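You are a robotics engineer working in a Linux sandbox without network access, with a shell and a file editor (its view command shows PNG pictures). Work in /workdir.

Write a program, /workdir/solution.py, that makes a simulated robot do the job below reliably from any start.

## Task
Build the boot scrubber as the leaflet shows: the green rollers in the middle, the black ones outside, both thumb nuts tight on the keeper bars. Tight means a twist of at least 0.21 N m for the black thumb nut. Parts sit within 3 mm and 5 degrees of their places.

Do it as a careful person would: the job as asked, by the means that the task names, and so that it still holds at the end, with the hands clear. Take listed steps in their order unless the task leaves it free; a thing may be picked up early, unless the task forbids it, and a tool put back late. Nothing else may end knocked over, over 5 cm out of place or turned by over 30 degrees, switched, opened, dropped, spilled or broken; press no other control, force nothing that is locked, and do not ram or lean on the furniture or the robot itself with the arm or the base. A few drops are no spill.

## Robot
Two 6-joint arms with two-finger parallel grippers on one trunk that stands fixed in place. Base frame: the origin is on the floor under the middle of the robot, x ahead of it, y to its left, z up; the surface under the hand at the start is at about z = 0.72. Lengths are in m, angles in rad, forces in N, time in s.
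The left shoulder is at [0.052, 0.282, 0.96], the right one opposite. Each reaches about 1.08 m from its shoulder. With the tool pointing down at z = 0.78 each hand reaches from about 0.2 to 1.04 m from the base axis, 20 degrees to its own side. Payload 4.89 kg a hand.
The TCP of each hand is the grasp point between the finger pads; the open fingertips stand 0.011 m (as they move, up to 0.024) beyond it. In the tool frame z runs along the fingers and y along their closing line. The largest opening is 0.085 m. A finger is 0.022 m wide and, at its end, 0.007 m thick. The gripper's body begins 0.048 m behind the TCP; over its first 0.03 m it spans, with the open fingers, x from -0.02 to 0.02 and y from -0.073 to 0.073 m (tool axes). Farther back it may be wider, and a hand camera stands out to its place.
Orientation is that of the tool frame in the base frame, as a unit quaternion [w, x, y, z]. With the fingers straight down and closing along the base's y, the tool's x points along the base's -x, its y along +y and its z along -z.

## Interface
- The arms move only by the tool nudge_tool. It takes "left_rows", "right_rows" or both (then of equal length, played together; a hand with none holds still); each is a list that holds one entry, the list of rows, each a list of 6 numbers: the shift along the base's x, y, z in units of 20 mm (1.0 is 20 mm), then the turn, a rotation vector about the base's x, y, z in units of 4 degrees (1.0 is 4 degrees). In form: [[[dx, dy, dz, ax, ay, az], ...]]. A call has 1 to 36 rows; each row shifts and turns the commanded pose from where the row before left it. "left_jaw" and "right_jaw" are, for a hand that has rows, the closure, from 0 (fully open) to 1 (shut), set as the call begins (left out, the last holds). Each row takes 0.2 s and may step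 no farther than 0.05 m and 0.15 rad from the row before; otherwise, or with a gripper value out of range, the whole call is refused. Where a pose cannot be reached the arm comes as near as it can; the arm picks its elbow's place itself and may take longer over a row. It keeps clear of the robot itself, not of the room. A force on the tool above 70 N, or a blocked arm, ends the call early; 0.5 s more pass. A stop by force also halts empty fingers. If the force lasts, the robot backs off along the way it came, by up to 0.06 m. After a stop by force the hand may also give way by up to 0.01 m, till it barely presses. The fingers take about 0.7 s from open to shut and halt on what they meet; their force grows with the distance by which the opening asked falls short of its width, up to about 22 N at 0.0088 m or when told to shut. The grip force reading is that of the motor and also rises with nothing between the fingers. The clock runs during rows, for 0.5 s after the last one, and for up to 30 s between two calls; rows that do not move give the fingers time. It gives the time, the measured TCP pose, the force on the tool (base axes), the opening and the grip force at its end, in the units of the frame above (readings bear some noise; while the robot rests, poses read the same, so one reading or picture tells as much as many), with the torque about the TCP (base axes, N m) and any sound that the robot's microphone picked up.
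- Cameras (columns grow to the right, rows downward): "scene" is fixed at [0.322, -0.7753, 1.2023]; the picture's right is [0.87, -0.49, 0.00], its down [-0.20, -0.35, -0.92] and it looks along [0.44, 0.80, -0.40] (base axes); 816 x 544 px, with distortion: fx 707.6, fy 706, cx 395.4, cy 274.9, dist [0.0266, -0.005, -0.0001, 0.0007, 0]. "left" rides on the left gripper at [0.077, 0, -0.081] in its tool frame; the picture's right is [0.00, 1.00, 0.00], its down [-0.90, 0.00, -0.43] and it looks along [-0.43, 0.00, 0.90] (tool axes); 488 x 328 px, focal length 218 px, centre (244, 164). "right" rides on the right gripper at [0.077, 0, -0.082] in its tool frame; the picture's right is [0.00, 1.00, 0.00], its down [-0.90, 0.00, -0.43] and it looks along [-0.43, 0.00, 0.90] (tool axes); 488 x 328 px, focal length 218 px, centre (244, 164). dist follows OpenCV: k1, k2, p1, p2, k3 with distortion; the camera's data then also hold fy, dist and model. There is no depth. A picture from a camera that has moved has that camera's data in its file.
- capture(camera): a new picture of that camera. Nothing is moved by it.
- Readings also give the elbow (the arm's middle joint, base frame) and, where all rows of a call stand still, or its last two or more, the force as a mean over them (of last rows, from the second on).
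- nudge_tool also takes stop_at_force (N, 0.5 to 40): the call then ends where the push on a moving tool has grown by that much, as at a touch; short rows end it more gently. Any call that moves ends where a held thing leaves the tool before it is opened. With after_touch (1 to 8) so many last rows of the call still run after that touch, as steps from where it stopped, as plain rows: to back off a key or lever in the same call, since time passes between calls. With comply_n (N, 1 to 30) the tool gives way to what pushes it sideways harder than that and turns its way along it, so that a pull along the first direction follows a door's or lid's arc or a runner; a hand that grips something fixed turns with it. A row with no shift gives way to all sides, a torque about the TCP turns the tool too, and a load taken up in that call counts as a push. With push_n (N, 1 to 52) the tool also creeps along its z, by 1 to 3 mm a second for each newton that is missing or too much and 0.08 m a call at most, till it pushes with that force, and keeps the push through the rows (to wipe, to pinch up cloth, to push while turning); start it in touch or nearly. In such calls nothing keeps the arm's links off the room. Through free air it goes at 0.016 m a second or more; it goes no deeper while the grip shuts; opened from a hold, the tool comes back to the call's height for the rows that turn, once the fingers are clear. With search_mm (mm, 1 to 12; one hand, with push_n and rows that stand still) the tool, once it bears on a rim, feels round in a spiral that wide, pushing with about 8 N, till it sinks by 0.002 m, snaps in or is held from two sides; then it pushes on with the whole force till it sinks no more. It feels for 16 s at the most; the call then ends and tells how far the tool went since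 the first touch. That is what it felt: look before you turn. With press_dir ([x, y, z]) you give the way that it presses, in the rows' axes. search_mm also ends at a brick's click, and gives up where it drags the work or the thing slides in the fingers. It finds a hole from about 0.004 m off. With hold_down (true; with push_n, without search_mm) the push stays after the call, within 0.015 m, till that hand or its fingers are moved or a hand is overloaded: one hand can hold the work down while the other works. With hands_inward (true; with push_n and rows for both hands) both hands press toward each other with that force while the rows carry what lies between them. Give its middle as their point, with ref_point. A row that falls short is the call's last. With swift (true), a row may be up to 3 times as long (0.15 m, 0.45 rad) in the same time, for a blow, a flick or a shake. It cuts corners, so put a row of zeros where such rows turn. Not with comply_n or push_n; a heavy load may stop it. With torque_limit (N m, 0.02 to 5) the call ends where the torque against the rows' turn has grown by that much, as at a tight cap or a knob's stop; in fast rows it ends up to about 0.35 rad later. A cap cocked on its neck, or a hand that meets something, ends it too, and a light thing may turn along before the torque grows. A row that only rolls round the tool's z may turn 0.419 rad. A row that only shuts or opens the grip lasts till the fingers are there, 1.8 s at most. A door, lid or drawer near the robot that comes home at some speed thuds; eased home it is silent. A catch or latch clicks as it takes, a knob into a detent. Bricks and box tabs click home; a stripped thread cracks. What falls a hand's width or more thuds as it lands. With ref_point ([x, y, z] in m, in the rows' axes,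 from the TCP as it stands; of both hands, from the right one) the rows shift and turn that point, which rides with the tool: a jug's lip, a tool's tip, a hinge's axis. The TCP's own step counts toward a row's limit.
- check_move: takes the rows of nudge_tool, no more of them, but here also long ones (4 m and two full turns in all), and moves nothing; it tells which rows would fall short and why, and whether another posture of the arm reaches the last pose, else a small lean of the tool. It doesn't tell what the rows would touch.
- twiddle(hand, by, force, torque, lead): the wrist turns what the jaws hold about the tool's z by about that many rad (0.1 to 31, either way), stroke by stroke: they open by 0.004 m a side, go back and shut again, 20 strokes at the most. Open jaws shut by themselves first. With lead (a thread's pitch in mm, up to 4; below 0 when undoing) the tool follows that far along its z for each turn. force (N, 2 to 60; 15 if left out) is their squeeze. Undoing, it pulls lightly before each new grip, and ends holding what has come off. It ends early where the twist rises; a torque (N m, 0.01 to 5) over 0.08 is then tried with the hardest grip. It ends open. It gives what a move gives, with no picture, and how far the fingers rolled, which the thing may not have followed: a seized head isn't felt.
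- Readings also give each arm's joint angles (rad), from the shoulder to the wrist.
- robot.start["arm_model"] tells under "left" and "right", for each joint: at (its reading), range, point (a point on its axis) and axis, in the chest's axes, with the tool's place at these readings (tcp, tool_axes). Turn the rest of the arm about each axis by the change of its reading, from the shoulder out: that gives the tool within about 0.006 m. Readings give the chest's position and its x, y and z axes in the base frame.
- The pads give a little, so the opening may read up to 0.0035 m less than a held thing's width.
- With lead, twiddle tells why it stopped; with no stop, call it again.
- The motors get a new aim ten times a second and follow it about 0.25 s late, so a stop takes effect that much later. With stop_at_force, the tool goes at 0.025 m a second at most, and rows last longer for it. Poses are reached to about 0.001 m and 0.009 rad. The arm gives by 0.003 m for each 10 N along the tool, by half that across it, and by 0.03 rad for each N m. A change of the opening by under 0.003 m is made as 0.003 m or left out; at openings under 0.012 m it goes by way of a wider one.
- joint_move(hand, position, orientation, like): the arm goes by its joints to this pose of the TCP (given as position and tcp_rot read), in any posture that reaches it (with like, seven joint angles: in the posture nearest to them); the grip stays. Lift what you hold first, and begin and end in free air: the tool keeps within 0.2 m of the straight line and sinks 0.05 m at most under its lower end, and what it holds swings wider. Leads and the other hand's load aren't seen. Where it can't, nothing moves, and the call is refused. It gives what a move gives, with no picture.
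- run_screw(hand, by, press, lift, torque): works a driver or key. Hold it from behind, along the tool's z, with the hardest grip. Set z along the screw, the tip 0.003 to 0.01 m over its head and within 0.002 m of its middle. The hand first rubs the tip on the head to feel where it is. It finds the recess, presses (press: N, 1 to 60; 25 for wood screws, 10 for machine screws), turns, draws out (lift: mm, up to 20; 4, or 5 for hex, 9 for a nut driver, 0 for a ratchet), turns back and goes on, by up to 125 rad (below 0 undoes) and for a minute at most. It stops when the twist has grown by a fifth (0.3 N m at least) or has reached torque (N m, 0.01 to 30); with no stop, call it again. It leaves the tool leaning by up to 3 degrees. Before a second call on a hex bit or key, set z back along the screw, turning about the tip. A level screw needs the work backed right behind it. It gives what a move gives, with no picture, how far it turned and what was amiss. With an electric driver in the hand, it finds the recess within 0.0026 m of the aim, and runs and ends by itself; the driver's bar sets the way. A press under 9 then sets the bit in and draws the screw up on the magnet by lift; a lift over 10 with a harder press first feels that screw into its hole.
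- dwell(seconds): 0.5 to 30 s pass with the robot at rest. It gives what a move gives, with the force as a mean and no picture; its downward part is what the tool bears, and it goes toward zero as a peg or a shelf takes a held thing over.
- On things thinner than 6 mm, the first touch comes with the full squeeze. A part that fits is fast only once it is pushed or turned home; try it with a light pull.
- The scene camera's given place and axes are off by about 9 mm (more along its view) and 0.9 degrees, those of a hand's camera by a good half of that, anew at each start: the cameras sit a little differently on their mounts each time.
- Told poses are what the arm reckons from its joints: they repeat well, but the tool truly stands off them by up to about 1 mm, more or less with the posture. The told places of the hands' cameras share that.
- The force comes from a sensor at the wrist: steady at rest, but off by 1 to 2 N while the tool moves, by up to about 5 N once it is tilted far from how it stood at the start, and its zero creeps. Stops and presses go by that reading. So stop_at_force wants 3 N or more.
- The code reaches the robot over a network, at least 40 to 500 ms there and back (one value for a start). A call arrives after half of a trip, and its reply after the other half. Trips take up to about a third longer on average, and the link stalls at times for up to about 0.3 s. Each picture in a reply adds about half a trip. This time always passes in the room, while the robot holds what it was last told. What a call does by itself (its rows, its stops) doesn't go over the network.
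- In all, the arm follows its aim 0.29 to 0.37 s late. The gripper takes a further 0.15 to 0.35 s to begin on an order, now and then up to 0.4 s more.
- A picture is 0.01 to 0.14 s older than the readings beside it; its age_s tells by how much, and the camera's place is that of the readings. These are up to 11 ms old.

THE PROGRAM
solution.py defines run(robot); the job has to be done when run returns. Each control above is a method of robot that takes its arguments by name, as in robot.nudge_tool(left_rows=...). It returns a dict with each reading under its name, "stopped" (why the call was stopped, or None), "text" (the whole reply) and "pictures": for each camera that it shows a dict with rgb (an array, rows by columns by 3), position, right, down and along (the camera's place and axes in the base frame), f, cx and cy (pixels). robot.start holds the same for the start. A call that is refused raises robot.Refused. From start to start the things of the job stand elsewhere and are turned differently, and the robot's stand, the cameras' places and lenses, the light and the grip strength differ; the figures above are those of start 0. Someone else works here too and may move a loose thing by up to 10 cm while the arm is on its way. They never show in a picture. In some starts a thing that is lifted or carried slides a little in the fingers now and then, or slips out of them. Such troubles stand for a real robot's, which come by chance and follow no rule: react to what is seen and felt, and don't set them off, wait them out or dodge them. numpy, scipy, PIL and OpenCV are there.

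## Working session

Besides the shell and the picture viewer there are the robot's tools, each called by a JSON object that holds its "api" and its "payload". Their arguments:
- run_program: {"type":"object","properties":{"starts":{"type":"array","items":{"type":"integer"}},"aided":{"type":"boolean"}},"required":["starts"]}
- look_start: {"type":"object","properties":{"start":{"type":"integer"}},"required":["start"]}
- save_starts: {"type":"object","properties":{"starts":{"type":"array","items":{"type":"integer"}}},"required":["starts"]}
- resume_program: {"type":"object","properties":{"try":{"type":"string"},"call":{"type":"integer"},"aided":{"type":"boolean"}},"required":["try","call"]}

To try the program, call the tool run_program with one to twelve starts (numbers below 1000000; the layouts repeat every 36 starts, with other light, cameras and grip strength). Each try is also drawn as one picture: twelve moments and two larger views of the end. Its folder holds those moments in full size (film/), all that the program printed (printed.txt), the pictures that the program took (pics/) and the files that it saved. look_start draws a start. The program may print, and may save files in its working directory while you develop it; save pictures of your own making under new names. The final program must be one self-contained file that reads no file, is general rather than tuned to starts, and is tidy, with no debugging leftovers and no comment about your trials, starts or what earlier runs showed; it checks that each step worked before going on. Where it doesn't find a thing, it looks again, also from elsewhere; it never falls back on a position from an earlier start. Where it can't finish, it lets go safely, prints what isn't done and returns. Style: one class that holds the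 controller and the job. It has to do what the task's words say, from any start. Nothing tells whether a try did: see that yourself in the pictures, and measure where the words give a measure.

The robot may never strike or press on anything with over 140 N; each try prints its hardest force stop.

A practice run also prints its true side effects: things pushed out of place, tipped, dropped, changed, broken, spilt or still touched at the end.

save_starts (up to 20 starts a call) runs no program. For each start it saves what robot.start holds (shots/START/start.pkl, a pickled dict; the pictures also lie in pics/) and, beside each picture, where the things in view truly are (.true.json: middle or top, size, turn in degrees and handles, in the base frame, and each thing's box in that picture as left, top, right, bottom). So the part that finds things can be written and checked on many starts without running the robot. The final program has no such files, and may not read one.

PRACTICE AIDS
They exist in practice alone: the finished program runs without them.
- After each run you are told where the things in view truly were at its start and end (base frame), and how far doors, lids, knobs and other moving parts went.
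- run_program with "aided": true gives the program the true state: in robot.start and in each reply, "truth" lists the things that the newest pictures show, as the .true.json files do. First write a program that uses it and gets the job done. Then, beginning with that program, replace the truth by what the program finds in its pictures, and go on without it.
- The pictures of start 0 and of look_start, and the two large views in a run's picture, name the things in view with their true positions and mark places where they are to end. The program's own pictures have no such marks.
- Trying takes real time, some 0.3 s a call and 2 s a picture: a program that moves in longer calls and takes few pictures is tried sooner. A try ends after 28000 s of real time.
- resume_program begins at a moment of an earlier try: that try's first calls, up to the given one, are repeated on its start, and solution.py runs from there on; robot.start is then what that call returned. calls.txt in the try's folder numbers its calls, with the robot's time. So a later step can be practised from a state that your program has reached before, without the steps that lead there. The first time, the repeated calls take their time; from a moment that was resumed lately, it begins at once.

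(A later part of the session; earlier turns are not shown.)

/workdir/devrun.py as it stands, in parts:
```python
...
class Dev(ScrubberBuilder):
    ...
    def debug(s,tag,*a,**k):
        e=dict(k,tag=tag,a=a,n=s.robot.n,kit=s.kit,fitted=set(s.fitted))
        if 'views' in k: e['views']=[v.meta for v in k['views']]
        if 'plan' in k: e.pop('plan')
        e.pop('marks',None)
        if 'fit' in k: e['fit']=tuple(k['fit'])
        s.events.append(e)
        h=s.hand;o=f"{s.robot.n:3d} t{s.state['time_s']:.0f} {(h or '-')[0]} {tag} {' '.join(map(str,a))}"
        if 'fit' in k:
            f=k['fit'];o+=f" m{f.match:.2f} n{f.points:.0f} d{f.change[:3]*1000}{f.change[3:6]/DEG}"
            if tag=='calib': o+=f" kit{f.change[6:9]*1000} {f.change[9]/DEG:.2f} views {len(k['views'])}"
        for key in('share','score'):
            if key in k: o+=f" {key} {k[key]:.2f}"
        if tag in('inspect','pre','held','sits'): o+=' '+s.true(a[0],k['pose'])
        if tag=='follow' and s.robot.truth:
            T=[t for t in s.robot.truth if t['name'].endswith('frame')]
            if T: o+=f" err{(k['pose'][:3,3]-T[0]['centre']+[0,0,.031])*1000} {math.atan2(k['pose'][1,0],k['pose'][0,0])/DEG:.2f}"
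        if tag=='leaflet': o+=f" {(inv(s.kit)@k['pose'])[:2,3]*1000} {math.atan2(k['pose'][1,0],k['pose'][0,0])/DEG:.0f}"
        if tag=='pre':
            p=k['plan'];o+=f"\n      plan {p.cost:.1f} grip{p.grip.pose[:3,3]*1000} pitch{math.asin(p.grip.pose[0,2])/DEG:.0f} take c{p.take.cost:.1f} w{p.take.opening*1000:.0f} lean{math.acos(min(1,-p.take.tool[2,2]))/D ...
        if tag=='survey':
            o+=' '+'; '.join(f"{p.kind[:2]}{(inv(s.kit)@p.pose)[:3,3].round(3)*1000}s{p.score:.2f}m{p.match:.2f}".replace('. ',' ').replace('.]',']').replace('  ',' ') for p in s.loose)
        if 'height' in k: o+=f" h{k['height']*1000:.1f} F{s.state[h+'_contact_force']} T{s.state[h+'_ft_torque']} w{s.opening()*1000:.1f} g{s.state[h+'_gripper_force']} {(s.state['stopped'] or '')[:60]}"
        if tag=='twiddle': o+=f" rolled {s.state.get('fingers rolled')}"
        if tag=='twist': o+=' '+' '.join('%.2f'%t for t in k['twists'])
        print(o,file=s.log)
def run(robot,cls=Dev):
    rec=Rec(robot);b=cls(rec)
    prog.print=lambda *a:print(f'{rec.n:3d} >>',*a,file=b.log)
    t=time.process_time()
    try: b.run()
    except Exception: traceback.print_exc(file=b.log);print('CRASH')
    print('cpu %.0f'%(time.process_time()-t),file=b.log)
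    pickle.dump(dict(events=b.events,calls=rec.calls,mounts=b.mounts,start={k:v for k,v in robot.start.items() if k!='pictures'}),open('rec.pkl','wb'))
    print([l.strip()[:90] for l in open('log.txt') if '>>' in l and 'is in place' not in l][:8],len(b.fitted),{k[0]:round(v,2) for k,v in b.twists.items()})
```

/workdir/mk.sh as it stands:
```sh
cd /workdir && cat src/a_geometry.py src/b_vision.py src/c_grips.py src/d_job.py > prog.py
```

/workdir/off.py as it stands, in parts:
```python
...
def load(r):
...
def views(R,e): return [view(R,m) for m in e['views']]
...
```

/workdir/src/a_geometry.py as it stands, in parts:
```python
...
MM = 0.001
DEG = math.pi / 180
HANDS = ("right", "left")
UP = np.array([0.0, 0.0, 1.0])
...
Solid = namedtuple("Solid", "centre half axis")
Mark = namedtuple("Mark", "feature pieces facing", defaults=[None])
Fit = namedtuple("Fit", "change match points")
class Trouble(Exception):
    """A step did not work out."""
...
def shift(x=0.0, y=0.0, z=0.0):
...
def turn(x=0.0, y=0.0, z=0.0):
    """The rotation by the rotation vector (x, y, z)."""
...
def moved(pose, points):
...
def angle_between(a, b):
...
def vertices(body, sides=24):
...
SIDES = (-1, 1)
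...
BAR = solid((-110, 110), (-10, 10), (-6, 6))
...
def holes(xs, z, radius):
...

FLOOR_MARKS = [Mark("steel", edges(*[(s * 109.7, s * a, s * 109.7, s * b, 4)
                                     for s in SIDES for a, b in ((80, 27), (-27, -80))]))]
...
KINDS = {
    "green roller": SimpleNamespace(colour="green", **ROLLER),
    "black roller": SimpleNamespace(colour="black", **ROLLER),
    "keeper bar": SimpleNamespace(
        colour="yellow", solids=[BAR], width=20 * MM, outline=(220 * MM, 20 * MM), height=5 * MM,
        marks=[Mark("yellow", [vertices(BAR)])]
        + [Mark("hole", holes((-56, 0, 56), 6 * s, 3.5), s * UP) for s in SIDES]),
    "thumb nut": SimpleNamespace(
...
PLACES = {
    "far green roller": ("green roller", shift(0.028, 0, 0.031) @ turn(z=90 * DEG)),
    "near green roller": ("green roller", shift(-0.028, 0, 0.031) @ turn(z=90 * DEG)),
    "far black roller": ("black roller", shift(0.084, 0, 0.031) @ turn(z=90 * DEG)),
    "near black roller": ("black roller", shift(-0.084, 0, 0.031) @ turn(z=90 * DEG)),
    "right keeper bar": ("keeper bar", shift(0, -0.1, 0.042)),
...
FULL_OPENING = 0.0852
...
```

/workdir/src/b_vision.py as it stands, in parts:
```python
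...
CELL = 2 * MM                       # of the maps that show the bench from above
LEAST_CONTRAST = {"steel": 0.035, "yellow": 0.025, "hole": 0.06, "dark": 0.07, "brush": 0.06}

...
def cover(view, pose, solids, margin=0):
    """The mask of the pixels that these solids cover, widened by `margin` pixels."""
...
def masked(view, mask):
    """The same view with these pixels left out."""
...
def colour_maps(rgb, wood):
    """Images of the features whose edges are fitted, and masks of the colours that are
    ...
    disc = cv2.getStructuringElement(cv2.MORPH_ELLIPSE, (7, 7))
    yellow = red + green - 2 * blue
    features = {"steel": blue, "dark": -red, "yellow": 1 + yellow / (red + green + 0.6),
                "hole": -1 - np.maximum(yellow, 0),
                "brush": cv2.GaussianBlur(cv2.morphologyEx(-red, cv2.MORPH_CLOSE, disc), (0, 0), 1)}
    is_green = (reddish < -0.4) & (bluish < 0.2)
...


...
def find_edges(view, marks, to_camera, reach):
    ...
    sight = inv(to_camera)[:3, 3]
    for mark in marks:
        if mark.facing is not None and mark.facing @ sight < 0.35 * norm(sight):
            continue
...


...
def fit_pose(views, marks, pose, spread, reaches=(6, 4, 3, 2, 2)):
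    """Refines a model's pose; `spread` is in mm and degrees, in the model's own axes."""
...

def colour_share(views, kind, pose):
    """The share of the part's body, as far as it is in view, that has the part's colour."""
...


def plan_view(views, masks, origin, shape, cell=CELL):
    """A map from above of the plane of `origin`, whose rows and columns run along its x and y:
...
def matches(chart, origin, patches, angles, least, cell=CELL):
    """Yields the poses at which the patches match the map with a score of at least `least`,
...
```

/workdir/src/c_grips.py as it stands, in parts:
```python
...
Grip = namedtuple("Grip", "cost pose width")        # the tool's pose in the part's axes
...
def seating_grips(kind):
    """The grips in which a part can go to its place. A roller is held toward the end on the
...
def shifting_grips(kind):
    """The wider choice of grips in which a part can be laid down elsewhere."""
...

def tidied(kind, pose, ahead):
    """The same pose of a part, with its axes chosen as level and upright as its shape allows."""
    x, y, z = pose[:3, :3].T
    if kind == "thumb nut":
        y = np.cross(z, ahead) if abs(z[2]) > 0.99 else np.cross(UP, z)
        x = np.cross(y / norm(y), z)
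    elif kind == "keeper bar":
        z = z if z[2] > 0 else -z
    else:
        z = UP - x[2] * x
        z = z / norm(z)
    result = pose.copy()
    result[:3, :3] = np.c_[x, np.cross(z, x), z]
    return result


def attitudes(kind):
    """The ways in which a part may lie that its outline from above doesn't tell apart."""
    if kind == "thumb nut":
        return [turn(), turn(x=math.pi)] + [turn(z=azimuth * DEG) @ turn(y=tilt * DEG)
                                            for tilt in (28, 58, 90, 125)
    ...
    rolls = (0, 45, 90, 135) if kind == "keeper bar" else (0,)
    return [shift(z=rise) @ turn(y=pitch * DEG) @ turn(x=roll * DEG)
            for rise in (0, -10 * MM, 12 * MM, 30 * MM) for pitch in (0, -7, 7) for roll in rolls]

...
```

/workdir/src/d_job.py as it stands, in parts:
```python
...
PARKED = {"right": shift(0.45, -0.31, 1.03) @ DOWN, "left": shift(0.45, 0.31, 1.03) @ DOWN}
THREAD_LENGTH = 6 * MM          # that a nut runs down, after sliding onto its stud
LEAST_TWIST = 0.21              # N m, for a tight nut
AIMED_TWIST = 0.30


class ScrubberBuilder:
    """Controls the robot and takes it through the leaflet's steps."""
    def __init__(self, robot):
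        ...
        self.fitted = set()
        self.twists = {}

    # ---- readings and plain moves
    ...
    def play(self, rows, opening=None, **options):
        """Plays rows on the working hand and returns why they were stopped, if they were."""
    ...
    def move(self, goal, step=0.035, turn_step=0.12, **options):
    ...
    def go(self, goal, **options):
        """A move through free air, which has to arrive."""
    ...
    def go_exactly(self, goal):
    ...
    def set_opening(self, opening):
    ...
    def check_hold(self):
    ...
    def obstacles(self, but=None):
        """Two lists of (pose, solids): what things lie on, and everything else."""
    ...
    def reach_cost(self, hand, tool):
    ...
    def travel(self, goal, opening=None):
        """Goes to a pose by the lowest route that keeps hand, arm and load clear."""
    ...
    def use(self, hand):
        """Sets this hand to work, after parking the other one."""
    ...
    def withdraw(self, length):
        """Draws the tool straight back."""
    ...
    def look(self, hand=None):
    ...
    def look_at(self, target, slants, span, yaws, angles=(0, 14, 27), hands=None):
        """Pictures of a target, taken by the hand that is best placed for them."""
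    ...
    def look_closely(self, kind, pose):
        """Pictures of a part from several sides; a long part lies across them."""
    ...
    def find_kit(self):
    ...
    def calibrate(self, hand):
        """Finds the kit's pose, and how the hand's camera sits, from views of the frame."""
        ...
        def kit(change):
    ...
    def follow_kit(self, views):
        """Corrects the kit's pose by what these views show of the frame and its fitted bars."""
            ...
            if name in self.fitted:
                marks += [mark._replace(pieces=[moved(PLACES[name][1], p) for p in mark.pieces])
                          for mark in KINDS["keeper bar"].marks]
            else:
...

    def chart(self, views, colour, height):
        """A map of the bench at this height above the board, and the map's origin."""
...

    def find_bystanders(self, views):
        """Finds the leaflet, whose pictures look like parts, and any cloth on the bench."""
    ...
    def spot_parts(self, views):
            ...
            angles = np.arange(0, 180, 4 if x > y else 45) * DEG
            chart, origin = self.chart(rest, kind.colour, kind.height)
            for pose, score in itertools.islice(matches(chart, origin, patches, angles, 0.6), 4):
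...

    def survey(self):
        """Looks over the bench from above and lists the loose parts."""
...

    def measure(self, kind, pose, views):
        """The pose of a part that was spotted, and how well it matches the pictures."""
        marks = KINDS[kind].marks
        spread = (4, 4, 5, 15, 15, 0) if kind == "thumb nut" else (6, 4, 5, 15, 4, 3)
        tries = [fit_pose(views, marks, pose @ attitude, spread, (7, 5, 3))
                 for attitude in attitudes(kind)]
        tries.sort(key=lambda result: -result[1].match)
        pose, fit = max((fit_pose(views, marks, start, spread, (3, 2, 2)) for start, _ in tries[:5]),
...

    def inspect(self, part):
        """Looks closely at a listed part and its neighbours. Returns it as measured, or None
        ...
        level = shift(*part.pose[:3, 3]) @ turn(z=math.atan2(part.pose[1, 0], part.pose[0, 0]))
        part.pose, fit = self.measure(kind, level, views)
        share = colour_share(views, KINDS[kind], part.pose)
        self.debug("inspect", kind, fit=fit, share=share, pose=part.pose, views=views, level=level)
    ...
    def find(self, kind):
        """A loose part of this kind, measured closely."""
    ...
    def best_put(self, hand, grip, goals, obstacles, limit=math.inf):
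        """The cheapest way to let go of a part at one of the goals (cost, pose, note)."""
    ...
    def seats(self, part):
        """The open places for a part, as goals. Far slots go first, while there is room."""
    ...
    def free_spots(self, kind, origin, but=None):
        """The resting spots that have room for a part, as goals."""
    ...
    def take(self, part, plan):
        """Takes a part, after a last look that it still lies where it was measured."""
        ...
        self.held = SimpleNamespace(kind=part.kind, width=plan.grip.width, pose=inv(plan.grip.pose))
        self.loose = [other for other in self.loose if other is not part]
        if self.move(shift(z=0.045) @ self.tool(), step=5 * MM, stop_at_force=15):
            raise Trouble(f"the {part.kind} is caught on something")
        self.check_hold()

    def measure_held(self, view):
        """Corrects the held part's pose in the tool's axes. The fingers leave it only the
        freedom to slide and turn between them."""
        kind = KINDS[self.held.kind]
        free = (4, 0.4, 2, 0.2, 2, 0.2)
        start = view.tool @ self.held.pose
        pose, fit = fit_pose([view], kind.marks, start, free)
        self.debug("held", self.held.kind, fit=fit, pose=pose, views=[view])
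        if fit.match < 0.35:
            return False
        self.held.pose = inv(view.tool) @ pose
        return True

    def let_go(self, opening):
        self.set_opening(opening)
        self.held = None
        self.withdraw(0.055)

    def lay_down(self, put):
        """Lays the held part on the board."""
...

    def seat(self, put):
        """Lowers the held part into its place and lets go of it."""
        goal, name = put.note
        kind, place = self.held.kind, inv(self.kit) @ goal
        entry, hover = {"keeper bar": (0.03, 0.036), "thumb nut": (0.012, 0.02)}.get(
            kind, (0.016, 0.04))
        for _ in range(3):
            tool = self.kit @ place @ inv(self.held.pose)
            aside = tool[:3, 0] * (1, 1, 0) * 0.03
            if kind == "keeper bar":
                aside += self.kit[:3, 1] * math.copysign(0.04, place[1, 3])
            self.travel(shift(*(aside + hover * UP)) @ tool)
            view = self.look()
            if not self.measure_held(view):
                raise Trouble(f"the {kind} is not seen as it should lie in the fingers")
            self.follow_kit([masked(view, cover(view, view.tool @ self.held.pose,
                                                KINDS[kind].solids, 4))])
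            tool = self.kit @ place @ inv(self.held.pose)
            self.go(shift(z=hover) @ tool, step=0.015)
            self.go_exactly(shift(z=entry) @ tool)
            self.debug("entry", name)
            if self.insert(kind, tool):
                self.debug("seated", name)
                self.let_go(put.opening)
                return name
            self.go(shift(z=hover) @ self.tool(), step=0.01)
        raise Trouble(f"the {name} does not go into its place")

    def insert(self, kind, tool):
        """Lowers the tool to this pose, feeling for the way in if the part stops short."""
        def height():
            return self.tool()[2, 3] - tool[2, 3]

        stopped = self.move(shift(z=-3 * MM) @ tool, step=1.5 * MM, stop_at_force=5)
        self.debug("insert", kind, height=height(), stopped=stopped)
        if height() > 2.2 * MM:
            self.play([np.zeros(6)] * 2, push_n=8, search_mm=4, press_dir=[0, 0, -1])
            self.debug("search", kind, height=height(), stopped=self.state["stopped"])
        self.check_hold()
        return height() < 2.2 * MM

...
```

View /workdir/view/a.png

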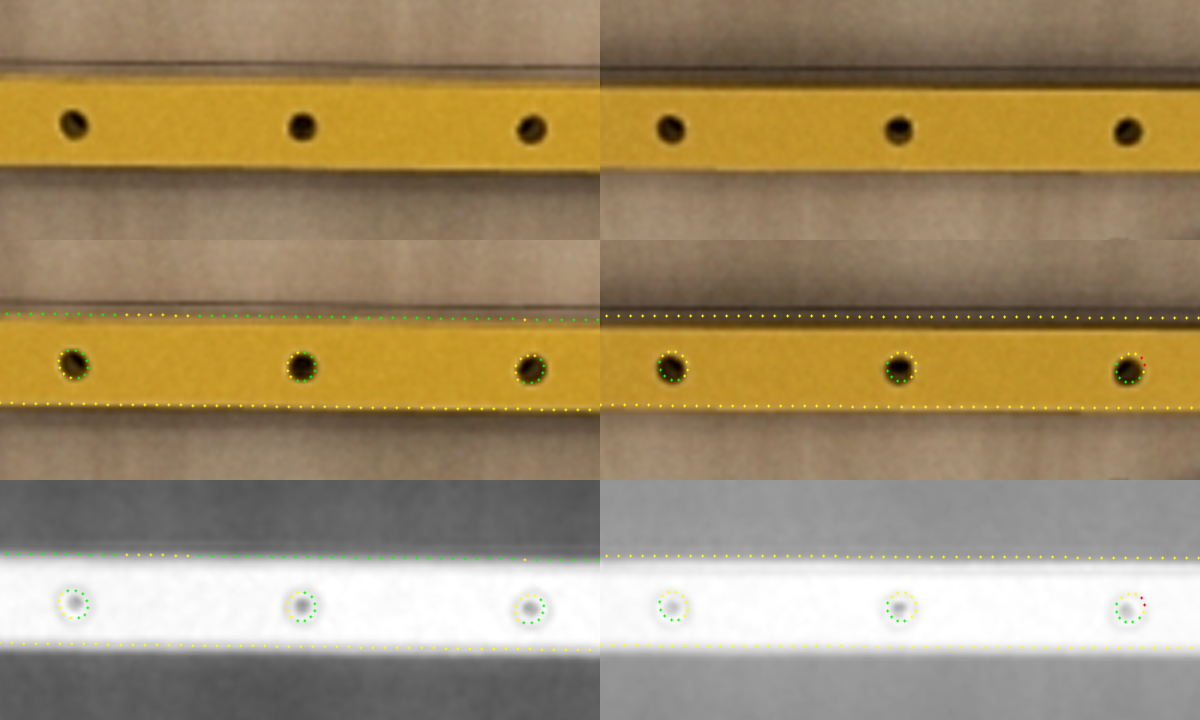

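```bash
cd /workdir && python3 - <<'EOF'
import re
s=open('src/a_geometry.py').read()
s=s.replace('Mark = namedtuple("Mark", "feature pieces facing", defaults=[None])','Mark = namedtuple("Mark", "feature pieces facing squareness", defaults=[None, 0.35])')
s=s.replace('''FLOOR_MARKS = [''','''def bar_marks(s):
    """The bar's wide face on side s, with its holes, and its narrow face on that side."""
    corners = vertices(BAR)
    return [Mark("yellow", [corners[corners[:, 2] * s > 0]], s * UP, 0.55),
            Mark("hole", holes((-56, 0, 56), 6 * s, 3.5), s * UP, 0.55),
            Mark("yellow", [corners[corners[:, 1] * s > 0]], np.array([0, s, 0]), 0.55)]


FLOOR_MARKS = [''',1)
s=s.replace('''        marks=[Mark("yellow", [vertices(BAR)])]
        + [Mark("hole", holes((-56, 0, 56), 6 * s, 3.5), s * UP) for s in SIDES]),''','''        marks=bar_marks(1) + bar_marks(-1)),''')
open('src/a_geometry.py','w').write(s)
s=open('src/b_vision.py').read()
s=s.replace('''    yellow = red + green - 2 * blue
    features = {"steel": blue, "dark": -red, "yellow": 1 + yellow / (red + green + 0.6),
                "hole": -1 - np.maximum(yellow, 0),
''','''    yellow = 1 + np.maximum(red + green - 2 * blue, 0)
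    features = {"steel": blue, "dark": -red, "yellow": yellow, "hole": -yellow,
''')
s=s.replace('mark.facing @ sight < 0.35 * norm(sight)','mark.facing @ sight < mark.squareness * norm(sight)')
s=s.replace('"yellow": 0.025','"yellow": 0.05')
open('src/b_vision.py','w').write(s)
s=open('src/d_job.py').read()
s=s.replace('''                marks += [mark._replace(pieces=[moved(PLACES[name][1], p) for p in mark.pieces])
                          for mark in KINDS["keeper bar"].marks]''','''                marks += [Mark(mark.feature, [moved(PLACES[name][1], p) for p in mark.pieces])
                          for mark in bar_marks(1)[:2]]''')
open('src/d_job.py','w').write(s)
EOF
sh mk.sh; cat > t5.py <<'EOF'
from off import *
R=load(12)
M=KINDS['keeper bar'].marks
for e in R['events']:
    if e['a'] and 'bar' in str(e['a'][0]) and 'views' in e:
        V=views(R,e)
        T=[t for t in V[-1].meta['truth'] if 'bar' in t['name']];t=min(T,key=lambda t:norm(e['pose'][:3,3]-t['centre']))
        sp={'inspect':(6,4,5,15,4,3),'pre':(1.5,1.5,.5,.5,.3,.5),'held':(4,.4,2,.2,2,.2),'sits':(2,)*6}[e['tag']]
        true=shift(*t['centre'])@turn(z=t['yaw']*DEG+math.pi/2)
        q,f=fit_pose(V,M,e['pose'] if e['tag']!='pre' else true,sp)
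        print(e['tag'],'%.2f'%f.match,(q[:3,3]-true[:3,3])*1000,'%.1f'%(angle_between(q[:3,2],UP)/DEG),'was',(e['pose'][:3,3]-true[:3,3])*1000)
EOF
python3 t5.py
```

```text
inspect 0.85 [-0.4  0.4  0.5] 8.5 was [-1.6 -0.2  5.1]
pre 0.97 [ 0.4 -0.3  0.1] 0.0 was [-2.7  0.3  5.2]
held 0.87 [ 0.3 -0.2 -0.3] 0.4 was [-0.2 -0.2  0.9]
sits 0.80 [-0.2 -0.1  0.1] 1.6 was [-0.1  0.1  2.4]
inspect 0.85 [-0.1 -0.7  0.3] 4.1 was [-0.2 -1.   3.3]
pre 0.99 [ 0.2 -0.5  0. ] 0.0 was [-1.4 -0.8  3.5]
held 0.91 [ 0.5 -0.5 -0.5] 0.7 was [-0.6 -0.5  1.4]
sits 0.79 [ 0.1 -0.2 -1. ] 2.0 was [ 0.2 -0.2  1.5]
```

```bash
cd /workdir && python3 - <<'EOF'
s=open('src/c_grips.py').read()
old=s[s.index('def tidied('):s.index('def attitudes(')]
new='''def tidied(kind, pose, ahead):
    """The same pose of a part, with its axes chosen as level and upright as its shape allows.
    A bar with a face nearly on top is taken to rest on the opposite one."""
    x, y, z = pose[:3, :3].T
    upright = (UP - x[2] * x) / max(norm(UP - x[2] * x), 1e-9)
    if kind == "thumb nut":
        y = np.cross(z, ahead) if abs(z[2]) > 0.99 else np.cross(UP, z)
        x = np.cross(y / norm(y), z)
    elif kind != "keeper bar" or abs(z @ upright) > math.cos(15 * DEG):
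        z = upright
    elif abs(y @ upright) > math.cos(15 * DEG):
        z = np.cross(x, upright)
    elif z[2] < 0:
        z = -z
    result = pose.copy()
    result[:3, :3] = np.c_[x, np.cross(z, x), z]
    return result


'''
s=s.replace(old,new)
s=s.replace('''    return [shift(z=rise) @ turn(y=pitch * DEG) @ turn(x=roll * DEG)
            for rise in (0, -10 * MM, 12 * MM, 30 * MM) for pitch in (0, -7, 7) for roll in rolls]''',
'''    return [shift(z=rise * MM) @ turn(y=pitch * DEG) @ turn(x=roll * DEG)
            for rise in (0, -12, 12) for pitch in (0, -8, 8, -18, 18) for roll in rolls]


def slides(kind):
    """Ways in which a held part may have slid and turned between the fingers."""
    along = (0, -6, 6) if kind == "thumb nut" else (0, -7, 7, -14, 14, -24, 24)
    return [shift(x * MM, 0, z * MM) @ turn(y=pitch * DEG)
            for x in along for z in (0, -6) for pitch in (0, -6, 6, -14, 14)]''')
open('src/c_grips.py','w').write(s)

s=open('src/b_vision.py').read()
s=s.replace('''def colour_share(''','''def best_fit(views, marks, starts, spread):
    """Fits a model from several starting poses, and returns the result that matches best."""
    tries = sorted((fit_pose(views, marks, start, spread, (7, 5, 3)) for start in starts),
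                   key=lambda result: -result[1].match)
    return max((fit_pose(views, marks, pose, spread, (3, 2, 2)) for pose, _ in tries[:5]),
               key=lambda result: result[1].match)


def colour_share(''')
open('src/b_vision.py','w').write(s)

s=open('src/d_job.py').read()
s=s.replace('''LEAST_TWIST = 0.21              # N m, for a tight nut
AIMED_TWIST = 0.30
''','''TRIAL_TWISTS = (0.28, 0.28, 0.25, 0.23)     # N m; a nut is tight from 0.21 on
''')
s=s.replace('''        self.twists = {}
''','''        self.twists = {}                        # that the tightened nuts have borne
''')
# spotting at several heights
old=s[s.index('    def chart(self'):s.index('    def find_bystanders')]
new='''    def chart(self, views, colour, height, area=BENCH_AREA):
        """A map of an area at this height above the board, and the map's origin."""
        x0, x1, y0, y1 = area
        origin = self.kit @ shift(x0, y0, height)
        shape = round((x1 - x0) / CELL), round((y1 - y0) / CELL)
        return plan_view(views, [view.masks[colour] for view in views], origin, shape), origin

'''
s=s.replace(old,new)
s=s.replace('THREAD_LENGTH = 6','''BENCH_AREA = (-0.21, 0.35, -0.61, 0.61)
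FRAME_AREA = (-0.2, 0.2, -0.3, 0.3)         # where a part may lie on top of other things
THREAD_LENGTH = 6''')
old=s[s.index("            chart, origin = self.chart(rest, kind.colour, kind.height)"):s.index('    def survey(self)')]
new='''            found = []
            for rise, area in ((0, BENCH_AREA), (0.025, FRAME_AREA), (0.05, FRAME_AREA)):
                chart, origin = self.chart(rest, kind.colour, kind.height + rise, area)
                found += [(score - 2 * rise, rise, pose) for pose, score
                          in itertools.islice(matches(chart, origin, patches, angles, 0.6), 4)]
            for score, rise, pose in found:
                if not any(other > score and level != rise and norm((rival - pose)[:2, 3]) < 0.05
                           for other, level, rival in found):
                    better, fit = fit_pose(views, kind.marks, pose, (5, 5, 8, 0, 4, 3),
                                           (8, 6, 4, 3, 2))
                    parts.append(SimpleNamespace(kind=name, score=score, match=fit.match,
                                                 pose=better if fit.match > 0.35 else pose))
        return parts

'''
s=s.replace(old,new)
old=s[s.index('    def measure(self'):s.index('    def inspect(self')]
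s=s.replace(old,'')
s=s.replace('''        part.pose, fit = self.measure(kind, level, views)
''','''        spread = (4, 4, 5, 15, 15, 0) if kind == "thumb nut" else (6, 4, 5, 15, 4, 3)
        pose, fit = best_fit(views, KINDS[kind].marks, level @ attitudes(kind), spread)
        part.pose = tidied(kind, pose, self.kit[:3, 0])
''')
old=s[s.index('    def measure_held(self'):s.index('    def let_go(self')]
new='''    def measure_held(self, view):
        """Corrects the held part's pose in the tool's axes. The fingers leave it only the
        freedom to slide and turn between them."""
        kind = KINDS[self.held.kind]
        free = (4, 0.4, 2, 0.2, 2, 0.2)
        start = view.tool @ self.held.pose
        pose, fit = fit_pose([view], kind.marks, start, free)
        pivot = shift(*(inv(self.held.pose)[:3, 3]))
        slid, other = best_fit([view], kind.marks,
                               start @ pivot @ slides(self.held.kind) @ inv(pivot), free)
        self.debug("held", self.held.kind, fit=fit, pose=pose, views=[view], start=start,
                   other=other.match, slid=inv(start) @ slid)
        if other.match > fit.match + 0.1:
            pose, fit = slid, other
        if fit.match > 0.35:
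            self.held.pose = inv(view.tool) @ pose
        return fit.match > 0.35

'''
s=s.replace(old,new)
s=s.replace('''        if self.move(shift(z=0.045) @ self.tool(), step=5 * MM, stop_at_force=15):
            raise''','''        if self.move(shift(z=0.045) @ self.tool(), step=5 * MM, stop_at_force=15):
            self.check_hold()
            self.move(tool, step=2 * MM, stop_at_force=20)
            self.let_go(plan.take.opening)
            raise''')
old=s[s.index('    def seat(self'):]
new='''    def seat(self, put):
        """Lowers the held part into its place, lets go of it and returns the place's name."""
        goal, name = put.note
        kind, place = self.held.kind, inv(self.kit) @ goal
        entry, hover = {"keeper bar": (0.03, 0.036), "thumb nut": (0.012, 0.02)}.get(
            kind, (0.016, 0.04))
        for attempt in range(4):
            tool = self.kit @ place @ inv(self.held.pose)
            aside = tool[:3, 0] * (1, 1, 0) * 0.03
            if kind == "keeper bar":
                aside += self.kit[:3, 1] * math.copysign(0.04, place[1, 3])
            self.travel(shift(*(aside + hover * UP)) @ tool)
            view = self.look()
            if not self.measure_held(view):
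                raise Trouble(f"the {kind} is not seen as it should lie in the fingers")
            self.follow_kit([masked(view, cover(view, view.tool @ self.held.pose,
                                                KINDS[kind].solids, 4))])
            tool = self.kit @ place @ inv(self.held.pose)
            if norm((tool - put.tool)[:3, 3]) > 3 * MM:
                put = self.best_put(self.hand, self.grip_held(), [(0, self.kit @ place, name)],
                                    self.obstacles())
                if put.tool is None:
                    raise Trouble(f"the {kind} has slid too far in the fingers")
            self.go(shift(z=hover) @ tool, step=0.015)
            self.go_exactly(shift(z=entry) @ tool)
            self.debug("entry", name)
            if self.insert(kind, tool, feel=attempt > 0):
                self.debug("seated", name)
                self.let_go(put.opening)
                return name
            self.go(shift(z=hover) @ self.tool(), step=0.01)
        raise Trouble(f"the {name} does not go into its place")

    def insert(self, kind, tool, feel):
        """Lowers the tool to this pose. If the part stops short, it may feel for the way in."""
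        def height():
            return self.tool()[2, 3] - tool[2, 3]

        stopped = self.move(shift(z=-3 * MM) @ tool, step=1.5 * MM, stop_at_force=5)
        self.debug("insert", kind, height=height(), stopped=stopped)
        if feel and height() > 2.2 * MM:
            self.play([np.zeros(6)] * 2, push_n=8, search_mm=4, press_dir=[0, 0, -1])
            self.debug("search", kind, height=height(), stopped=self.state["stopped"])
        self.check_hold()
        return height() < 2.2 * MM

    # ---- checking and tightening

    def sits_well(self, name, views):
        """Whether the views show the part in its place, or a nut on its way down to it."""
        kind, place = PLACES[name]
        is_nut = kind == "thumb nut"
        for other in self.fitted:
            if PLACES[other][1][2, 3] > place[2, 3]:
                views = [masked(view, cover(view, self.kit @ PLACES[other][1],
                                            KINDS[PLACES[other][0]].solids, 3)) for view in views]
        for rise in (1, 0.5, 0) if is_nut and name not in self.twists else (0,):
            start = self.kit @ shift(z=rise * THREAD_LENGTH) @ place
            pose, fit = fit_pose(views, KINDS[kind].marks, start, (2, 2, 2, 2, 2, 2))
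            share = colour_share(views, KINDS[kind], pose)
            angle = angle_between(pose[:3, 2 * is_nut], start[:3, 2 * is_nut])
            self.debug("sits", name, fit=fit, share=share, pose=pose, views=views, angle=angle)
            if (fit.match > 0.35 and share > 0.4 and norm(fit.change[:3]) < 2.8 * MM
                    and angle < (5 if is_nut else 1.6) * DEG):
                return True
        return False

    def look_at_frame(self):
        ahead = math.atan2(self.kit[1, 0], self.kit[0, 0])
        slants = [turn(z=ahead + azimuth * DEG)[:3, 0] * 18 * DEG for azimuth in (0, 110, -110)]
        return self.look_at(moved(self.kit, (0, 0, 0.035)), slants, 0.25,
                            ahead + np.array([-90, 0, 90]) * DEG, [14, 22])

    def review(self):
        """Looks at the frame and strikes off the fitted parts that don't sit in their places."""
        views = self.look_at_frame()
        self.follow_kit(views)
        for name, (kind, place) in PLACES.items():
            if (name in self.fitted and not self.sits_well(name, views)
                    and not self.sits_well(name, self.look_closely(kind, self.kit @ place))):
                self.fitted.remove(name)
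                self.twists.pop(name, None)
                raise Trouble(f"the {name} does not sit right")

    def tighten(self, name):
        """Runs a nut down its stud until it is felt to be tight."""
        def upright(hand):
            nut = self.kits[hand] @ PLACES[name][1] @ seating_grips("thumb nut")[0].pose
            return min((nut @ turn(z=yaw * DEG) for yaw in range(0, 360, 30)),
                       key=lambda tool: self.reach_cost(hand, tool))

        self.use(min(self.kits, key=lambda h: self.reach_cost(h, upright(h)) + (h != self.hand)))
        tool = upright(self.hand)
        self.travel(shift(z=0.03) @ tool, 0.042)
        if self.move(shift(z=THREAD_LENGTH - 1 * MM) @ tool, step=4 * MM, stop_at_force=6):
            raise Trouble(f"the fingers met something on their way to the {name}")
        for _ in range(5):
            self.state = self.robot.twiddle(hand=self.hand, by=20, force=15, lead=1.0, torque=0.24)
            self.debug("twiddle", name, height=self.tool()[2, 3] - tool[2, 3])
            if self.state["stopped"] or self.state["fingers rolled"] < 12:
                twist = next((t for t in TRIAL_TWISTS if self.bears(t, tool)), None)
                if twist:
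                    self.twists[name] = twist
                    self.withdraw(0.055)
                    return
        raise Trouble(f"the {name} does not get tight")

    def bears(self, twist, tool):
        """Whether the nut at this pose of the tool stands up to a twist, turned slowly on."""
        self.go(shift(z=1 * MM) @ tool, opening=0.042)
        self.set_opening(0)
        stopped = self.play([[0, 0, 0, 0, 0, -0.5]] * 25, torque_limit=twist)
        self.debug("bears", twist, height=self.tool()[2, 3] - tool[2, 3])
        self.set_opening(0.042)
        return "torque grew" in (stopped or "")

    # ---- the steps

    def fit_one(self, kind):
        """Brings one part of this kind to a place, or else to where it lies handier."""
        part = self.find(kind)
        for name in PLACES:
            if (PLACES[name][0] == kind and name not in self.fitted
                    and norm((self.kit @ PLACES[name][1] - part.pose)[:3, 3]) < 9 * MM
                    and self.sits_well(name, self.look_closely(kind, part.pose))):
                self.loose.remove(part)
                self.fitted.add(name)
                return
        tilt = angle_between(part.pose[:3, 2], UP)
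        if tilt < {"thumb nut": 9, "keeper bar": 35}.get(kind, 90) * DEG:
            plan = self.plan(part, seating_grips(kind), self.seats(part))
            if plan.cost < math.inf:
                self.take(part, plan)
                self.fitted.add(self.seat(plan.put))
                self.review()
                return
        plan = self.plan(part, shifting_grips(kind), self.free_spots(kind, part.pose[:3, 3], part))
        if plan.cost == math.inf:
            part.score -= 0.5
            raise Trouble(f"no grip reaches the {kind}")
        self.take(part, plan)
        self.lay_down(plan.put)
        print(f"A {kind} was laid handier.")

    def free_hand(self):
        """Lays down what the working hand holds, and lifts the hand clear."""
        if self.held:
            spots = self.free_spots(self.held.kind, self.tool()[:3, 3])
            put = self.best_put(self.hand, self.grip_held(), spots, self.obstacles())
            try:
                if put.tool is not None:
                    self.lay_down(put)
            except Trouble as trouble:
                print(f"While laying a part down, {trouble}.")
        if self.held:
            self.move(shift(z=-0.3) @ self.tool(), step=5 * MM, stop_at_force=4)
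            self.let_go(self.held.width + 8 * MM)
        elif self.tool()[2, 3] < self.kit[2, 3] + 0.1:
            self.withdraw(0.05)

    def left_to_do(self):
        """The nuts that wait to be tightened, and the places that wait for their parts."""
        slack = [name for name in PLACES if PLACES[name][0] == "thumb nut"
                 and name in self.fitted and name not in self.twists]
        return slack, [name for name in PLACES if name not in self.fitted]

    def build(self):
        self.find_kit()
        for hand in HANDS:
            self.calibrate(hand)
        self.survey()
        troubled = False
        for _ in range(MOST_STEPS):
            try:
                if troubled:
                    self.review()
                    self.survey()
                troubled = False
                slack, vacant = self.left_to_do()
                if slack:
                    self.tighten(slack[0])
                    self.review()
                elif vacant:
                    self.fit_one(PLACES[vacant[0]][0])
                else:
                    return
            except (Trouble, self.robot.Refused) as trouble:
                print(f"Trying again: {trouble}.")
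                troubled = True
                self.free_hand()

    def run(self):
        try:
            self.build()
            self.travel(PARKED[self.hand], FULL_OPENING)
        except (Trouble, self.robot.Refused) as trouble:
            print(f"Stopped: {trouble}.")
        slack, vacant = self.left_to_do()
        for name in vacant:
            print(f"Not done: the {name} is not in its place.")
        for name in slack:
            print(f"Not done: the {name} is not tight.")
        if not slack and not vacant:
            print(f"Built; both thumb nuts bore {min(self.twists.values())} N m.")

    def debug(self, *args, **kwargs):
        pass


def run(robot):
    ScrubberBuilder(robot).run()
'''
s=s.replace(old,new)
s=s.replace('''    def let_go(self''','''    def grip_held(self):
        return Grip(0, inv(self.held.pose), self.held.width)

    def let_go(self''')
s=s.replace('TRIAL_TWISTS = (','MOST_STEPS = 30\nTRIAL_TWISTS = (')
s=s.replace("self.loose.remove(part)","self.loose = [other for other in self.loose if other is not part]")
open('src/d_job.py','w').write(s)

s=open('devrun.py').read()
s=s.replace("        if tag=='follow'","        if tag=='held': o+=f\" other {k['other']:.2f} {k['slid'][:3,3]*1000} {math.asin(k['slid'][0,2])/DEG:.0f}\"\n        if tag=='follow'")
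s=s.replace("and 'is in place' not in l][:8]","][:8]")
open('devrun.py','w').write(s)
EOF
sh mk.sh; cat > solution.py <<'EOF'
import sys; sys.path.insert(0,'/workdir')
import devrun
def run(robot): devrun.run(robot)
EOF
python3 -c "import prog"; cat layouts.txt | cut -c1-200 | head -5
```

```text
== 0 [0.5987, 0.2528, 1.0823] [0.6509, -0.2797, 1.0483] [0.0, 0.0, 0.9599] [1.0, -0.0004, 0.0] scene [ 0.322  -0.7753  1.2023]
    black brush roller [0.773, -0.288, 0.754] [0.22, 0.037, 0.037] 0.0 0 [0.735, 0.772]
    black brush roller [0.773, 0.106, 0.754] [0.22, 0.037, 0.037] 0.0 0 [0.735, 0.772]
    black thumb nut [0.856, -0.397, 0.74] [0.028, 0.028, 0.016] 46.0 0 [0.732, 0.748]
    black thumb nut [0.867, 0.309, 0.74] [0.028, 0.028, 0.016] 6.0 0 [0.732, 0.748]
```

{"api": "run_program", "payload": {"starts": [1,15,18], "aided": true}}

```text
start 1: the program ran to its end; ended at 1298 s after 465 calls; force stops 0; side effects: none; picture: runs/014_start1/film.png
truly, at the start (base frame, m): black brush roller middle [0.723, 0.106, 0.754], turned 0.0 degrees; green brush roller middle [0.723, 0.168, 0.754], turned 0.0 degrees; green brush roller middle [0.876, -0.146, 0.738], turned 90.0 degrees; black brush roller middle [0.723, -0.288, 0.754], turned 0.0 degrees; yellow keeper bar middle [0.752, 0.289, 0.738], turned -91.0 degrees; yellow keeper bar middle [0.723, -0.35, 0.738], turned -90.0 degrees; black thumb nut middle [0.881, 0.224, 0.728], turned 22.0 degrees; black thumb nut middle [0.819, -0.409, 0.74], turned -5.0 degrees; blue work t-shirt middle [0.804, 0.453, 0.774], its own corners (two of the hem, then the upper outer ends) [[0.843, 0.532, 0.722], [0.803, 0.488, 0.721], [0.751, 0.537, 0.746], [0.787, 0.53, 0.721]], the middle of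 its top edge [0.797, 0.437, 0.813], 10% lying open; boot scrubber frame middle [0.723, -0.06, 0.763], turned -90.0 degrees; boot scrubber kit board middle [0.713, -0.06, 0.739], turned -90.0 degrees
truly, at the end (base frame, m): black brush roller middle [0.808, -0.059, 0.763], turned -90.0 degrees; green brush roller middle [0.695, -0.06, 0.763], turned -90.0 degrees; green brush roller middle [0.751, -0.059, 0.763], turned 90.0 degrees; black brush roller middle [0.638, -0.061, 0.763], turned 90.0 degrees; yellow keeper bar middle [0.723, 0.04, 0.774], turned -90.0 degrees; yellow keeper bar middle [0.722, -0.16, 0.774], turned -90.0 degrees; black thumb nut middle [0.723, 0.04, 0.788], turned -17.0 degrees; black thumb nut middle [0.723, -0.16, 0.788], turned 5.0 degrees
['133 >> Trying again: the near green roller does not sit right.', '465 >> Built; both thumb nuts bore 0.28 N m.'] 8 {'l': 0.28, 'r': 0.28}

start 15: the program ran to its end; ended at 1396 s after 488 calls; force stops 0; side effects: none; picture: runs/014_start15/film.png
truly, at the start (base frame, m): black brush roller middle [0.723, 0.156, 0.754], turned 0.0 degrees; green brush roller middle [0.723, 0.218, 0.754], turned 0.0 degrees; green brush roller middle [0.723, -0.176, 0.754], turned 0.0 degrees; black brush roller middle [0.723, -0.238, 0.754], turned 0.0 degrees; yellow keeper bar middle [0.723, 0.28, 0.738], turned -90.0 degrees; yellow keeper bar middle [0.723, -0.3, 0.738], turned -90.0 degrees; black thumb nut middle [0.736, 0.387, 0.734], turned 0.0 degrees; black thumb nut middle [0.801, -0.4, 0.734], turned 2.0 degrees; boot scrubber frame middle [0.723, -0.01, 0.763], turned -90.0 degrees; boot scrubber kit board middle [0.713, -0.01, 0.739], turned -90.0 degrees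; blue work t-shirt middle [0.805, 0.502, 0.774], its own corners (two of the hem, then the upper outer ends) [[0.844, 0.581, 0.722], [0.803, 0.538, 0.721], [0.751, 0.586, 0.746], [0.787, 0.58, 0.721]], the middle of its top edge [0.797, 0.486, 0.813], 10% lying open
truly, at the end (base frame, m): black brush roller middle [0.806, -0.011, 0.763], turned 90.0 degrees; green brush roller middle [0.694, -0.01, 0.763], turned 90.0 degrees; green brush roller middle [0.751, -0.011, 0.763], turned 90.0 degrees; black brush roller middle [0.638, -0.011, 0.763], turned 90.0 degrees; yellow keeper bar middle [0.722, 0.091, 0.774], turned -90.0 degrees; yellow keeper bar middle [0.723, -0.11, 0.774], turned -90.0 degrees; black thumb nut middle [0.723, 0.09, 0.788], turned -81.0 degrees; black thumb nut middle [0.723, -0.11, 0.788], turned 112.0 degrees
['311 >> A thumb nut was laid handier.', '334 >> A thumb nut was laid handier.', '407 >> Trying again: the right hand did not arrive: stopped in row 14 (right hand): the he', '408 >> While laying a part down, the thumb nut slipped out of the fingers.', '488 >> Built; both thumb nuts bore 0.28 N m.'] 8 {'l': 0.28, 'r': 0.28}

start 18: the program ran to its end; ended at 1099 s after 446 calls; force stops 0; side effects: none; picture: runs/014_start18/film.png
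truly, at the start (base frame, m): black brush roller middle [0.723, 0.106, 0.754], turned 0.0 degrees; green brush roller middle [0.723, 0.168, 0.754], turned 0.0 degrees; green brush roller middle [0.723, -0.226, 0.754], turned 0.0 degrees; black brush roller middle [0.723, -0.288, 0.754], turned 0.0 degrees; yellow keeper bar middle [0.865, 0.145, 0.737], turned 29.0 degrees; yellow keeper bar middle [0.723, -0.35, 0.738], turned -90.0 degrees; black thumb nut middle [0.78, 0.328, 0.73], turned 102.0 degrees; black thumb nut middle [0.796, -0.474, 0.728], turned -175.0 degrees; blue work t-shirt middle [0.804, 0.453, 0.774], its own corners (two of the hem, then the upper outer ends) [[0.844, 0.531, 0.722], [0.803, 0.488, 0.721], [0.751, 0.536, 0.746], [0.787, 0.53, 0.721]], the middle of its top edge [0.797, 0.436, 0.813], 10% lying open; boot scrubber frame middle [0.723, -0.06, 0.763], turned -90.0 degrees; boot scrubber kit board middle [0.713, -0.06, 0.739], turned -90.0 degrees
truly, at the end (base frame, m): black brush roller middle [0.807, -0.061, 0.763], turned 90.0 degrees; green brush roller middle [0.694, -0.06, 0.763], turned 90.0 degrees; green brush roller middle [0.751, -0.06, 0.763], turned 90.0 degrees; black brush roller middle [0.638, -0.06, 0.763], turned 90.0 degrees; yellow keeper bar middle [0.722, 0.041, 0.774], turned 90.0 degrees; yellow keeper bar middle [0.722, -0.161, 0.774], turned -90.0 degrees; black thumb nut middle [0.723, 0.04, 0.788], turned -48.0 degrees; black thumb nut middle [0.723, -0.16, 0.788], turned -168.0 degrees
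['312 >> A thumb nut was laid handier.', '446 >> Built; both thumb nuts bore 0.28 N m.'] 8 {'l': 0.28, 'r': 0.28}
```

```bash
cd /workdir; cat > lg.sh <<'EOF'
#!/bin/sh
# lg.sh run from to
awk -v a=$2 -v b=$3 '{ if ($1+0>0) n=$1+0; if (n>=a && n<=b) print }' runs/$1/log.txt | sed 's/  */ /g; s/\[ /[/g; s/stopped in row//; s/ (left hand): the//; s/ (right hand): the//;s/force on the tool change.*/F/' | cut -c1-${4:-210}
EOF
sh lg.sh 014_start1 1 165 300; echo; sh lg.sh 014_start15 400 425 300
```

```text
 22 t42 r calib right m0.94 n772 d[3.1 0.8 -4.7][0.1 0.2 -0.2] kit[2.1 0.7 0.2] 0.04 views 7
 44 t82 l calib left m0.94 n773 d[-4.2 1.2 5.4][-0.1 0.3 0.3] kit[0.4 -0.9 -0.2] -0.01 views 7
 57 t104 r leaflet score 1.39 [226. -30.] -7
 57 t104 r survey gr[153 -86 8]s1.19m0.82; gr[1 227 21]s0.86m0.89; bl[0 -227 22]s0.89m0.92; bl[1 165 24]s0.89m0.85; ke[30 347 7]s1.22m0.74; ke[1 -289 6]s1.15m0.91; th[149 283 11]s0.89m0.54
 63 t115 r inspect green roller m0.86 n132 d[-0.2 -0.3 -0.1][7. -0.1 -0. ] share 0.87 err[-0.2 1.2 0.2] dyaw 0.4
 66 t123 r pre green roller m0.88 n77 d[0.4 0.5 0.2][-0. 0. -0.1] share 0.93 err[-0.7 1.6 0.3] dyaw 0.3
 plan 2.1 grip[-22. 0. 16.1] pitch0 take c0.4 w53 lean6 put c0.7 w46 lean0 far green roller
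 75 t139 r held green roller m0.83 n74 d[0. 0.4 1.7][-0. -0.4 -0. ] err[-0.6 0.5 1.1] dyaw 0.1 other 0.84 [0. 0.4 1.5] -0
 75 t139 r follow m0.95 n134 d[-0.3 -0.1 -0.2][0. 0. 0.1] err[-1.2 0.6 -0. ] 0.16
 80 t146 r entry far green roller
 81 t150 r insert green roller h0.6 F[-0.2, 0.4, 1.3] T[-0.01, -0.03, 0.01] w37.2 g35.7  14 F
 81 t150 r seated far green roller
 92 t173 r follow m0.95 n362 d[0.4 0.2 0.1][0. 0. -0.1] err[-0.7 0.8 0.1] 0.02
 92 t173 r sits far green roller m0.74 n160 d[0.2 -0.4 -0.7][0.1 -0.2 0.2] share 0.83 err[-0.4 1.1 -0.6] dyaw 0.2
 98 t180 r inspect green roller m0.85 n135 d[0. -0. -0.][1. 0. 0.] share 0.74 err[-0.6 0. -0. ] dyaw 0.1
101 t188 r pre green roller m0.86 n77 d[0.4 0.6 -0.1][0.1 0. -0. ] share 0.89 err[-0.1 0.6 -0.1] dyaw 0.1
 plan 1.9 grip[-22. 0. 12.1] pitch0 take c0.1 w53 lean0 put c1.7 w46 lean18 near green roller
110 t206 r held green roller m0.61 n73 d[0.4 0.2 -0.5][-0. -1.7 0. ] err[-1.6 1.4 0.2] dyaw 0.9 other 0.78 [2. 0.1 -3. ] -7
110 t206 r follow m0.95 n130 d[-0.3 0. -0.4][0. 0. 0.1] err[-1.1 0.9 -0.3] 0.13
115 t214 r entry near green roller
116 t217 r insert green roller h1.7 F[-0.6, -0.4, 0.6] T[0.03, -0.13, 0.33] w36.7 g35.5  13 F
116 t217 r seated near green roller
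127 t241 r follow m0.94 n360 d[0.4 -0.2 0.4][0. 0. -0.1] err[-0.7 0.7 0.1] 0.02
127 t241 r sits far green roller m0.74 n160 d[0.4 -0.4 -0.8][0.1 -0.1 0.1] share 0.83 err[-0.3 1.1 -0.7] dyaw 0.1
127 t241 r sits near green roller m0.80 n172 d[-1.6 -0.3 3.7][0.2 2.6 0. ] share 0.82 err[-0.4 1.1 -0.2] dyaw 0.0
133 t250 r sits near green roller m0.82 n136 d[-1.6 -0.5 3.6][-0.1 2.4 -0. ] share 0.80 err[-0.2 1.1 -0.3] dyaw -0.0
133 >> Trying again: the near green roller does not sit right.
142 t267 r follow m0.95 n363 d[-0. 0.1 -0.1][0. 0. -0.] err[-0.7 0.7 0. ] 0.00
142 t267 r sits far green roller m0.76 n160 d[0.2 -0.3 -0.6][0.2 -0.4 0.3] share 0.83 err[-0.4 0.9 -0.5] dyaw 0.3
155 t289 l survey gr[-28 -1 36]s1.17m0.79; bl[0 166 24]s0.91m0.86; bl[0 -226 22]s0.87m0.91; ke[29 348 7]s1.21m0.74; ke[0 -288 6]s1.13m0.90; th[156 283 1]s0.96m0.86
161 t308 l inspect green roller m0.79 n127 d[0.4 -0. -0.4][-0.4 0.4 -0. ] share 0.78 err[0.3 -0. -0.8] dyaw -0.1

402 t1043 r pre thumb nut m0.75 n31 d[-0.4 0.1 -0. ][0. -0. 0.] share 0.90 err[0.3 -0.6 -0.1] tilt 90/90
 plan 12.1 grip[-14.4 0. 14.4] pitch45 take c5.2 w44 lean45 put c6.0 w37 lean33 None
407 >> Trying again: the right hand did not arrive:  14 held thing left the tool; the commanded pose is now the measured one.
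408 >> While laying a part down, the thumb nut slipped out of the fingers.
418 t1084 r follow m0.59 n840 d[-0.4 0.5 0.3][0. 0. 0.2] err[-0.4 -0.1 -0.1] 0.00
418 t1084 r sits far green roller m0.86 n52 d[-0.3 -0.2 -1.3][0.1 0.1 -0.1] share 0.82 err[-0.2 -0.4 -1.5] dyaw -0.1
418 t1084 r sits near green roller m0.81 n56 d[-0.9 0.2 -1.1][0.1 -0.2 -0.1] share 0.81 err[0.3 -1. -1.3] dyaw -0.1
418 t1084 r sits far black roller m0.84 n55 d[-0.8 -0.3 -1.6][0.4 0.2 -0. ] share 0.80 err[-0.2 0.1 -1.8] dyaw -0.0
418 t1084 r sits near black roller m0.81 n60 d[-1. 0.6 -1.3][-0.2 0.2 0. ] share 0.74 err[-0. -0.1 -1.4] dyaw 0.0
418 t1084 r sits right keeper bar m0.61 n520 d[0.5 -0.9 -1.1][-2.2 0.1 -0.2] share 0.80 err[0. -1. -1.2] dyaw -0.2 tilt 2/0
418 t1084 r sits left keeper bar m0.62 n407 d[-0.3 0.5 -0.4][2.1 -0. -0.1] share 0.86 err[0.2 -0.6 -0.6] dyaw -0.1 tilt 2/0
418 t1084 r sits left thumb nut m0.81 n93 d[0.3 0.2 -0.6][-0.3 -0.4 0. ] share 0.65 err[-0.1 0.1 -0.8] tilt 1/0
```

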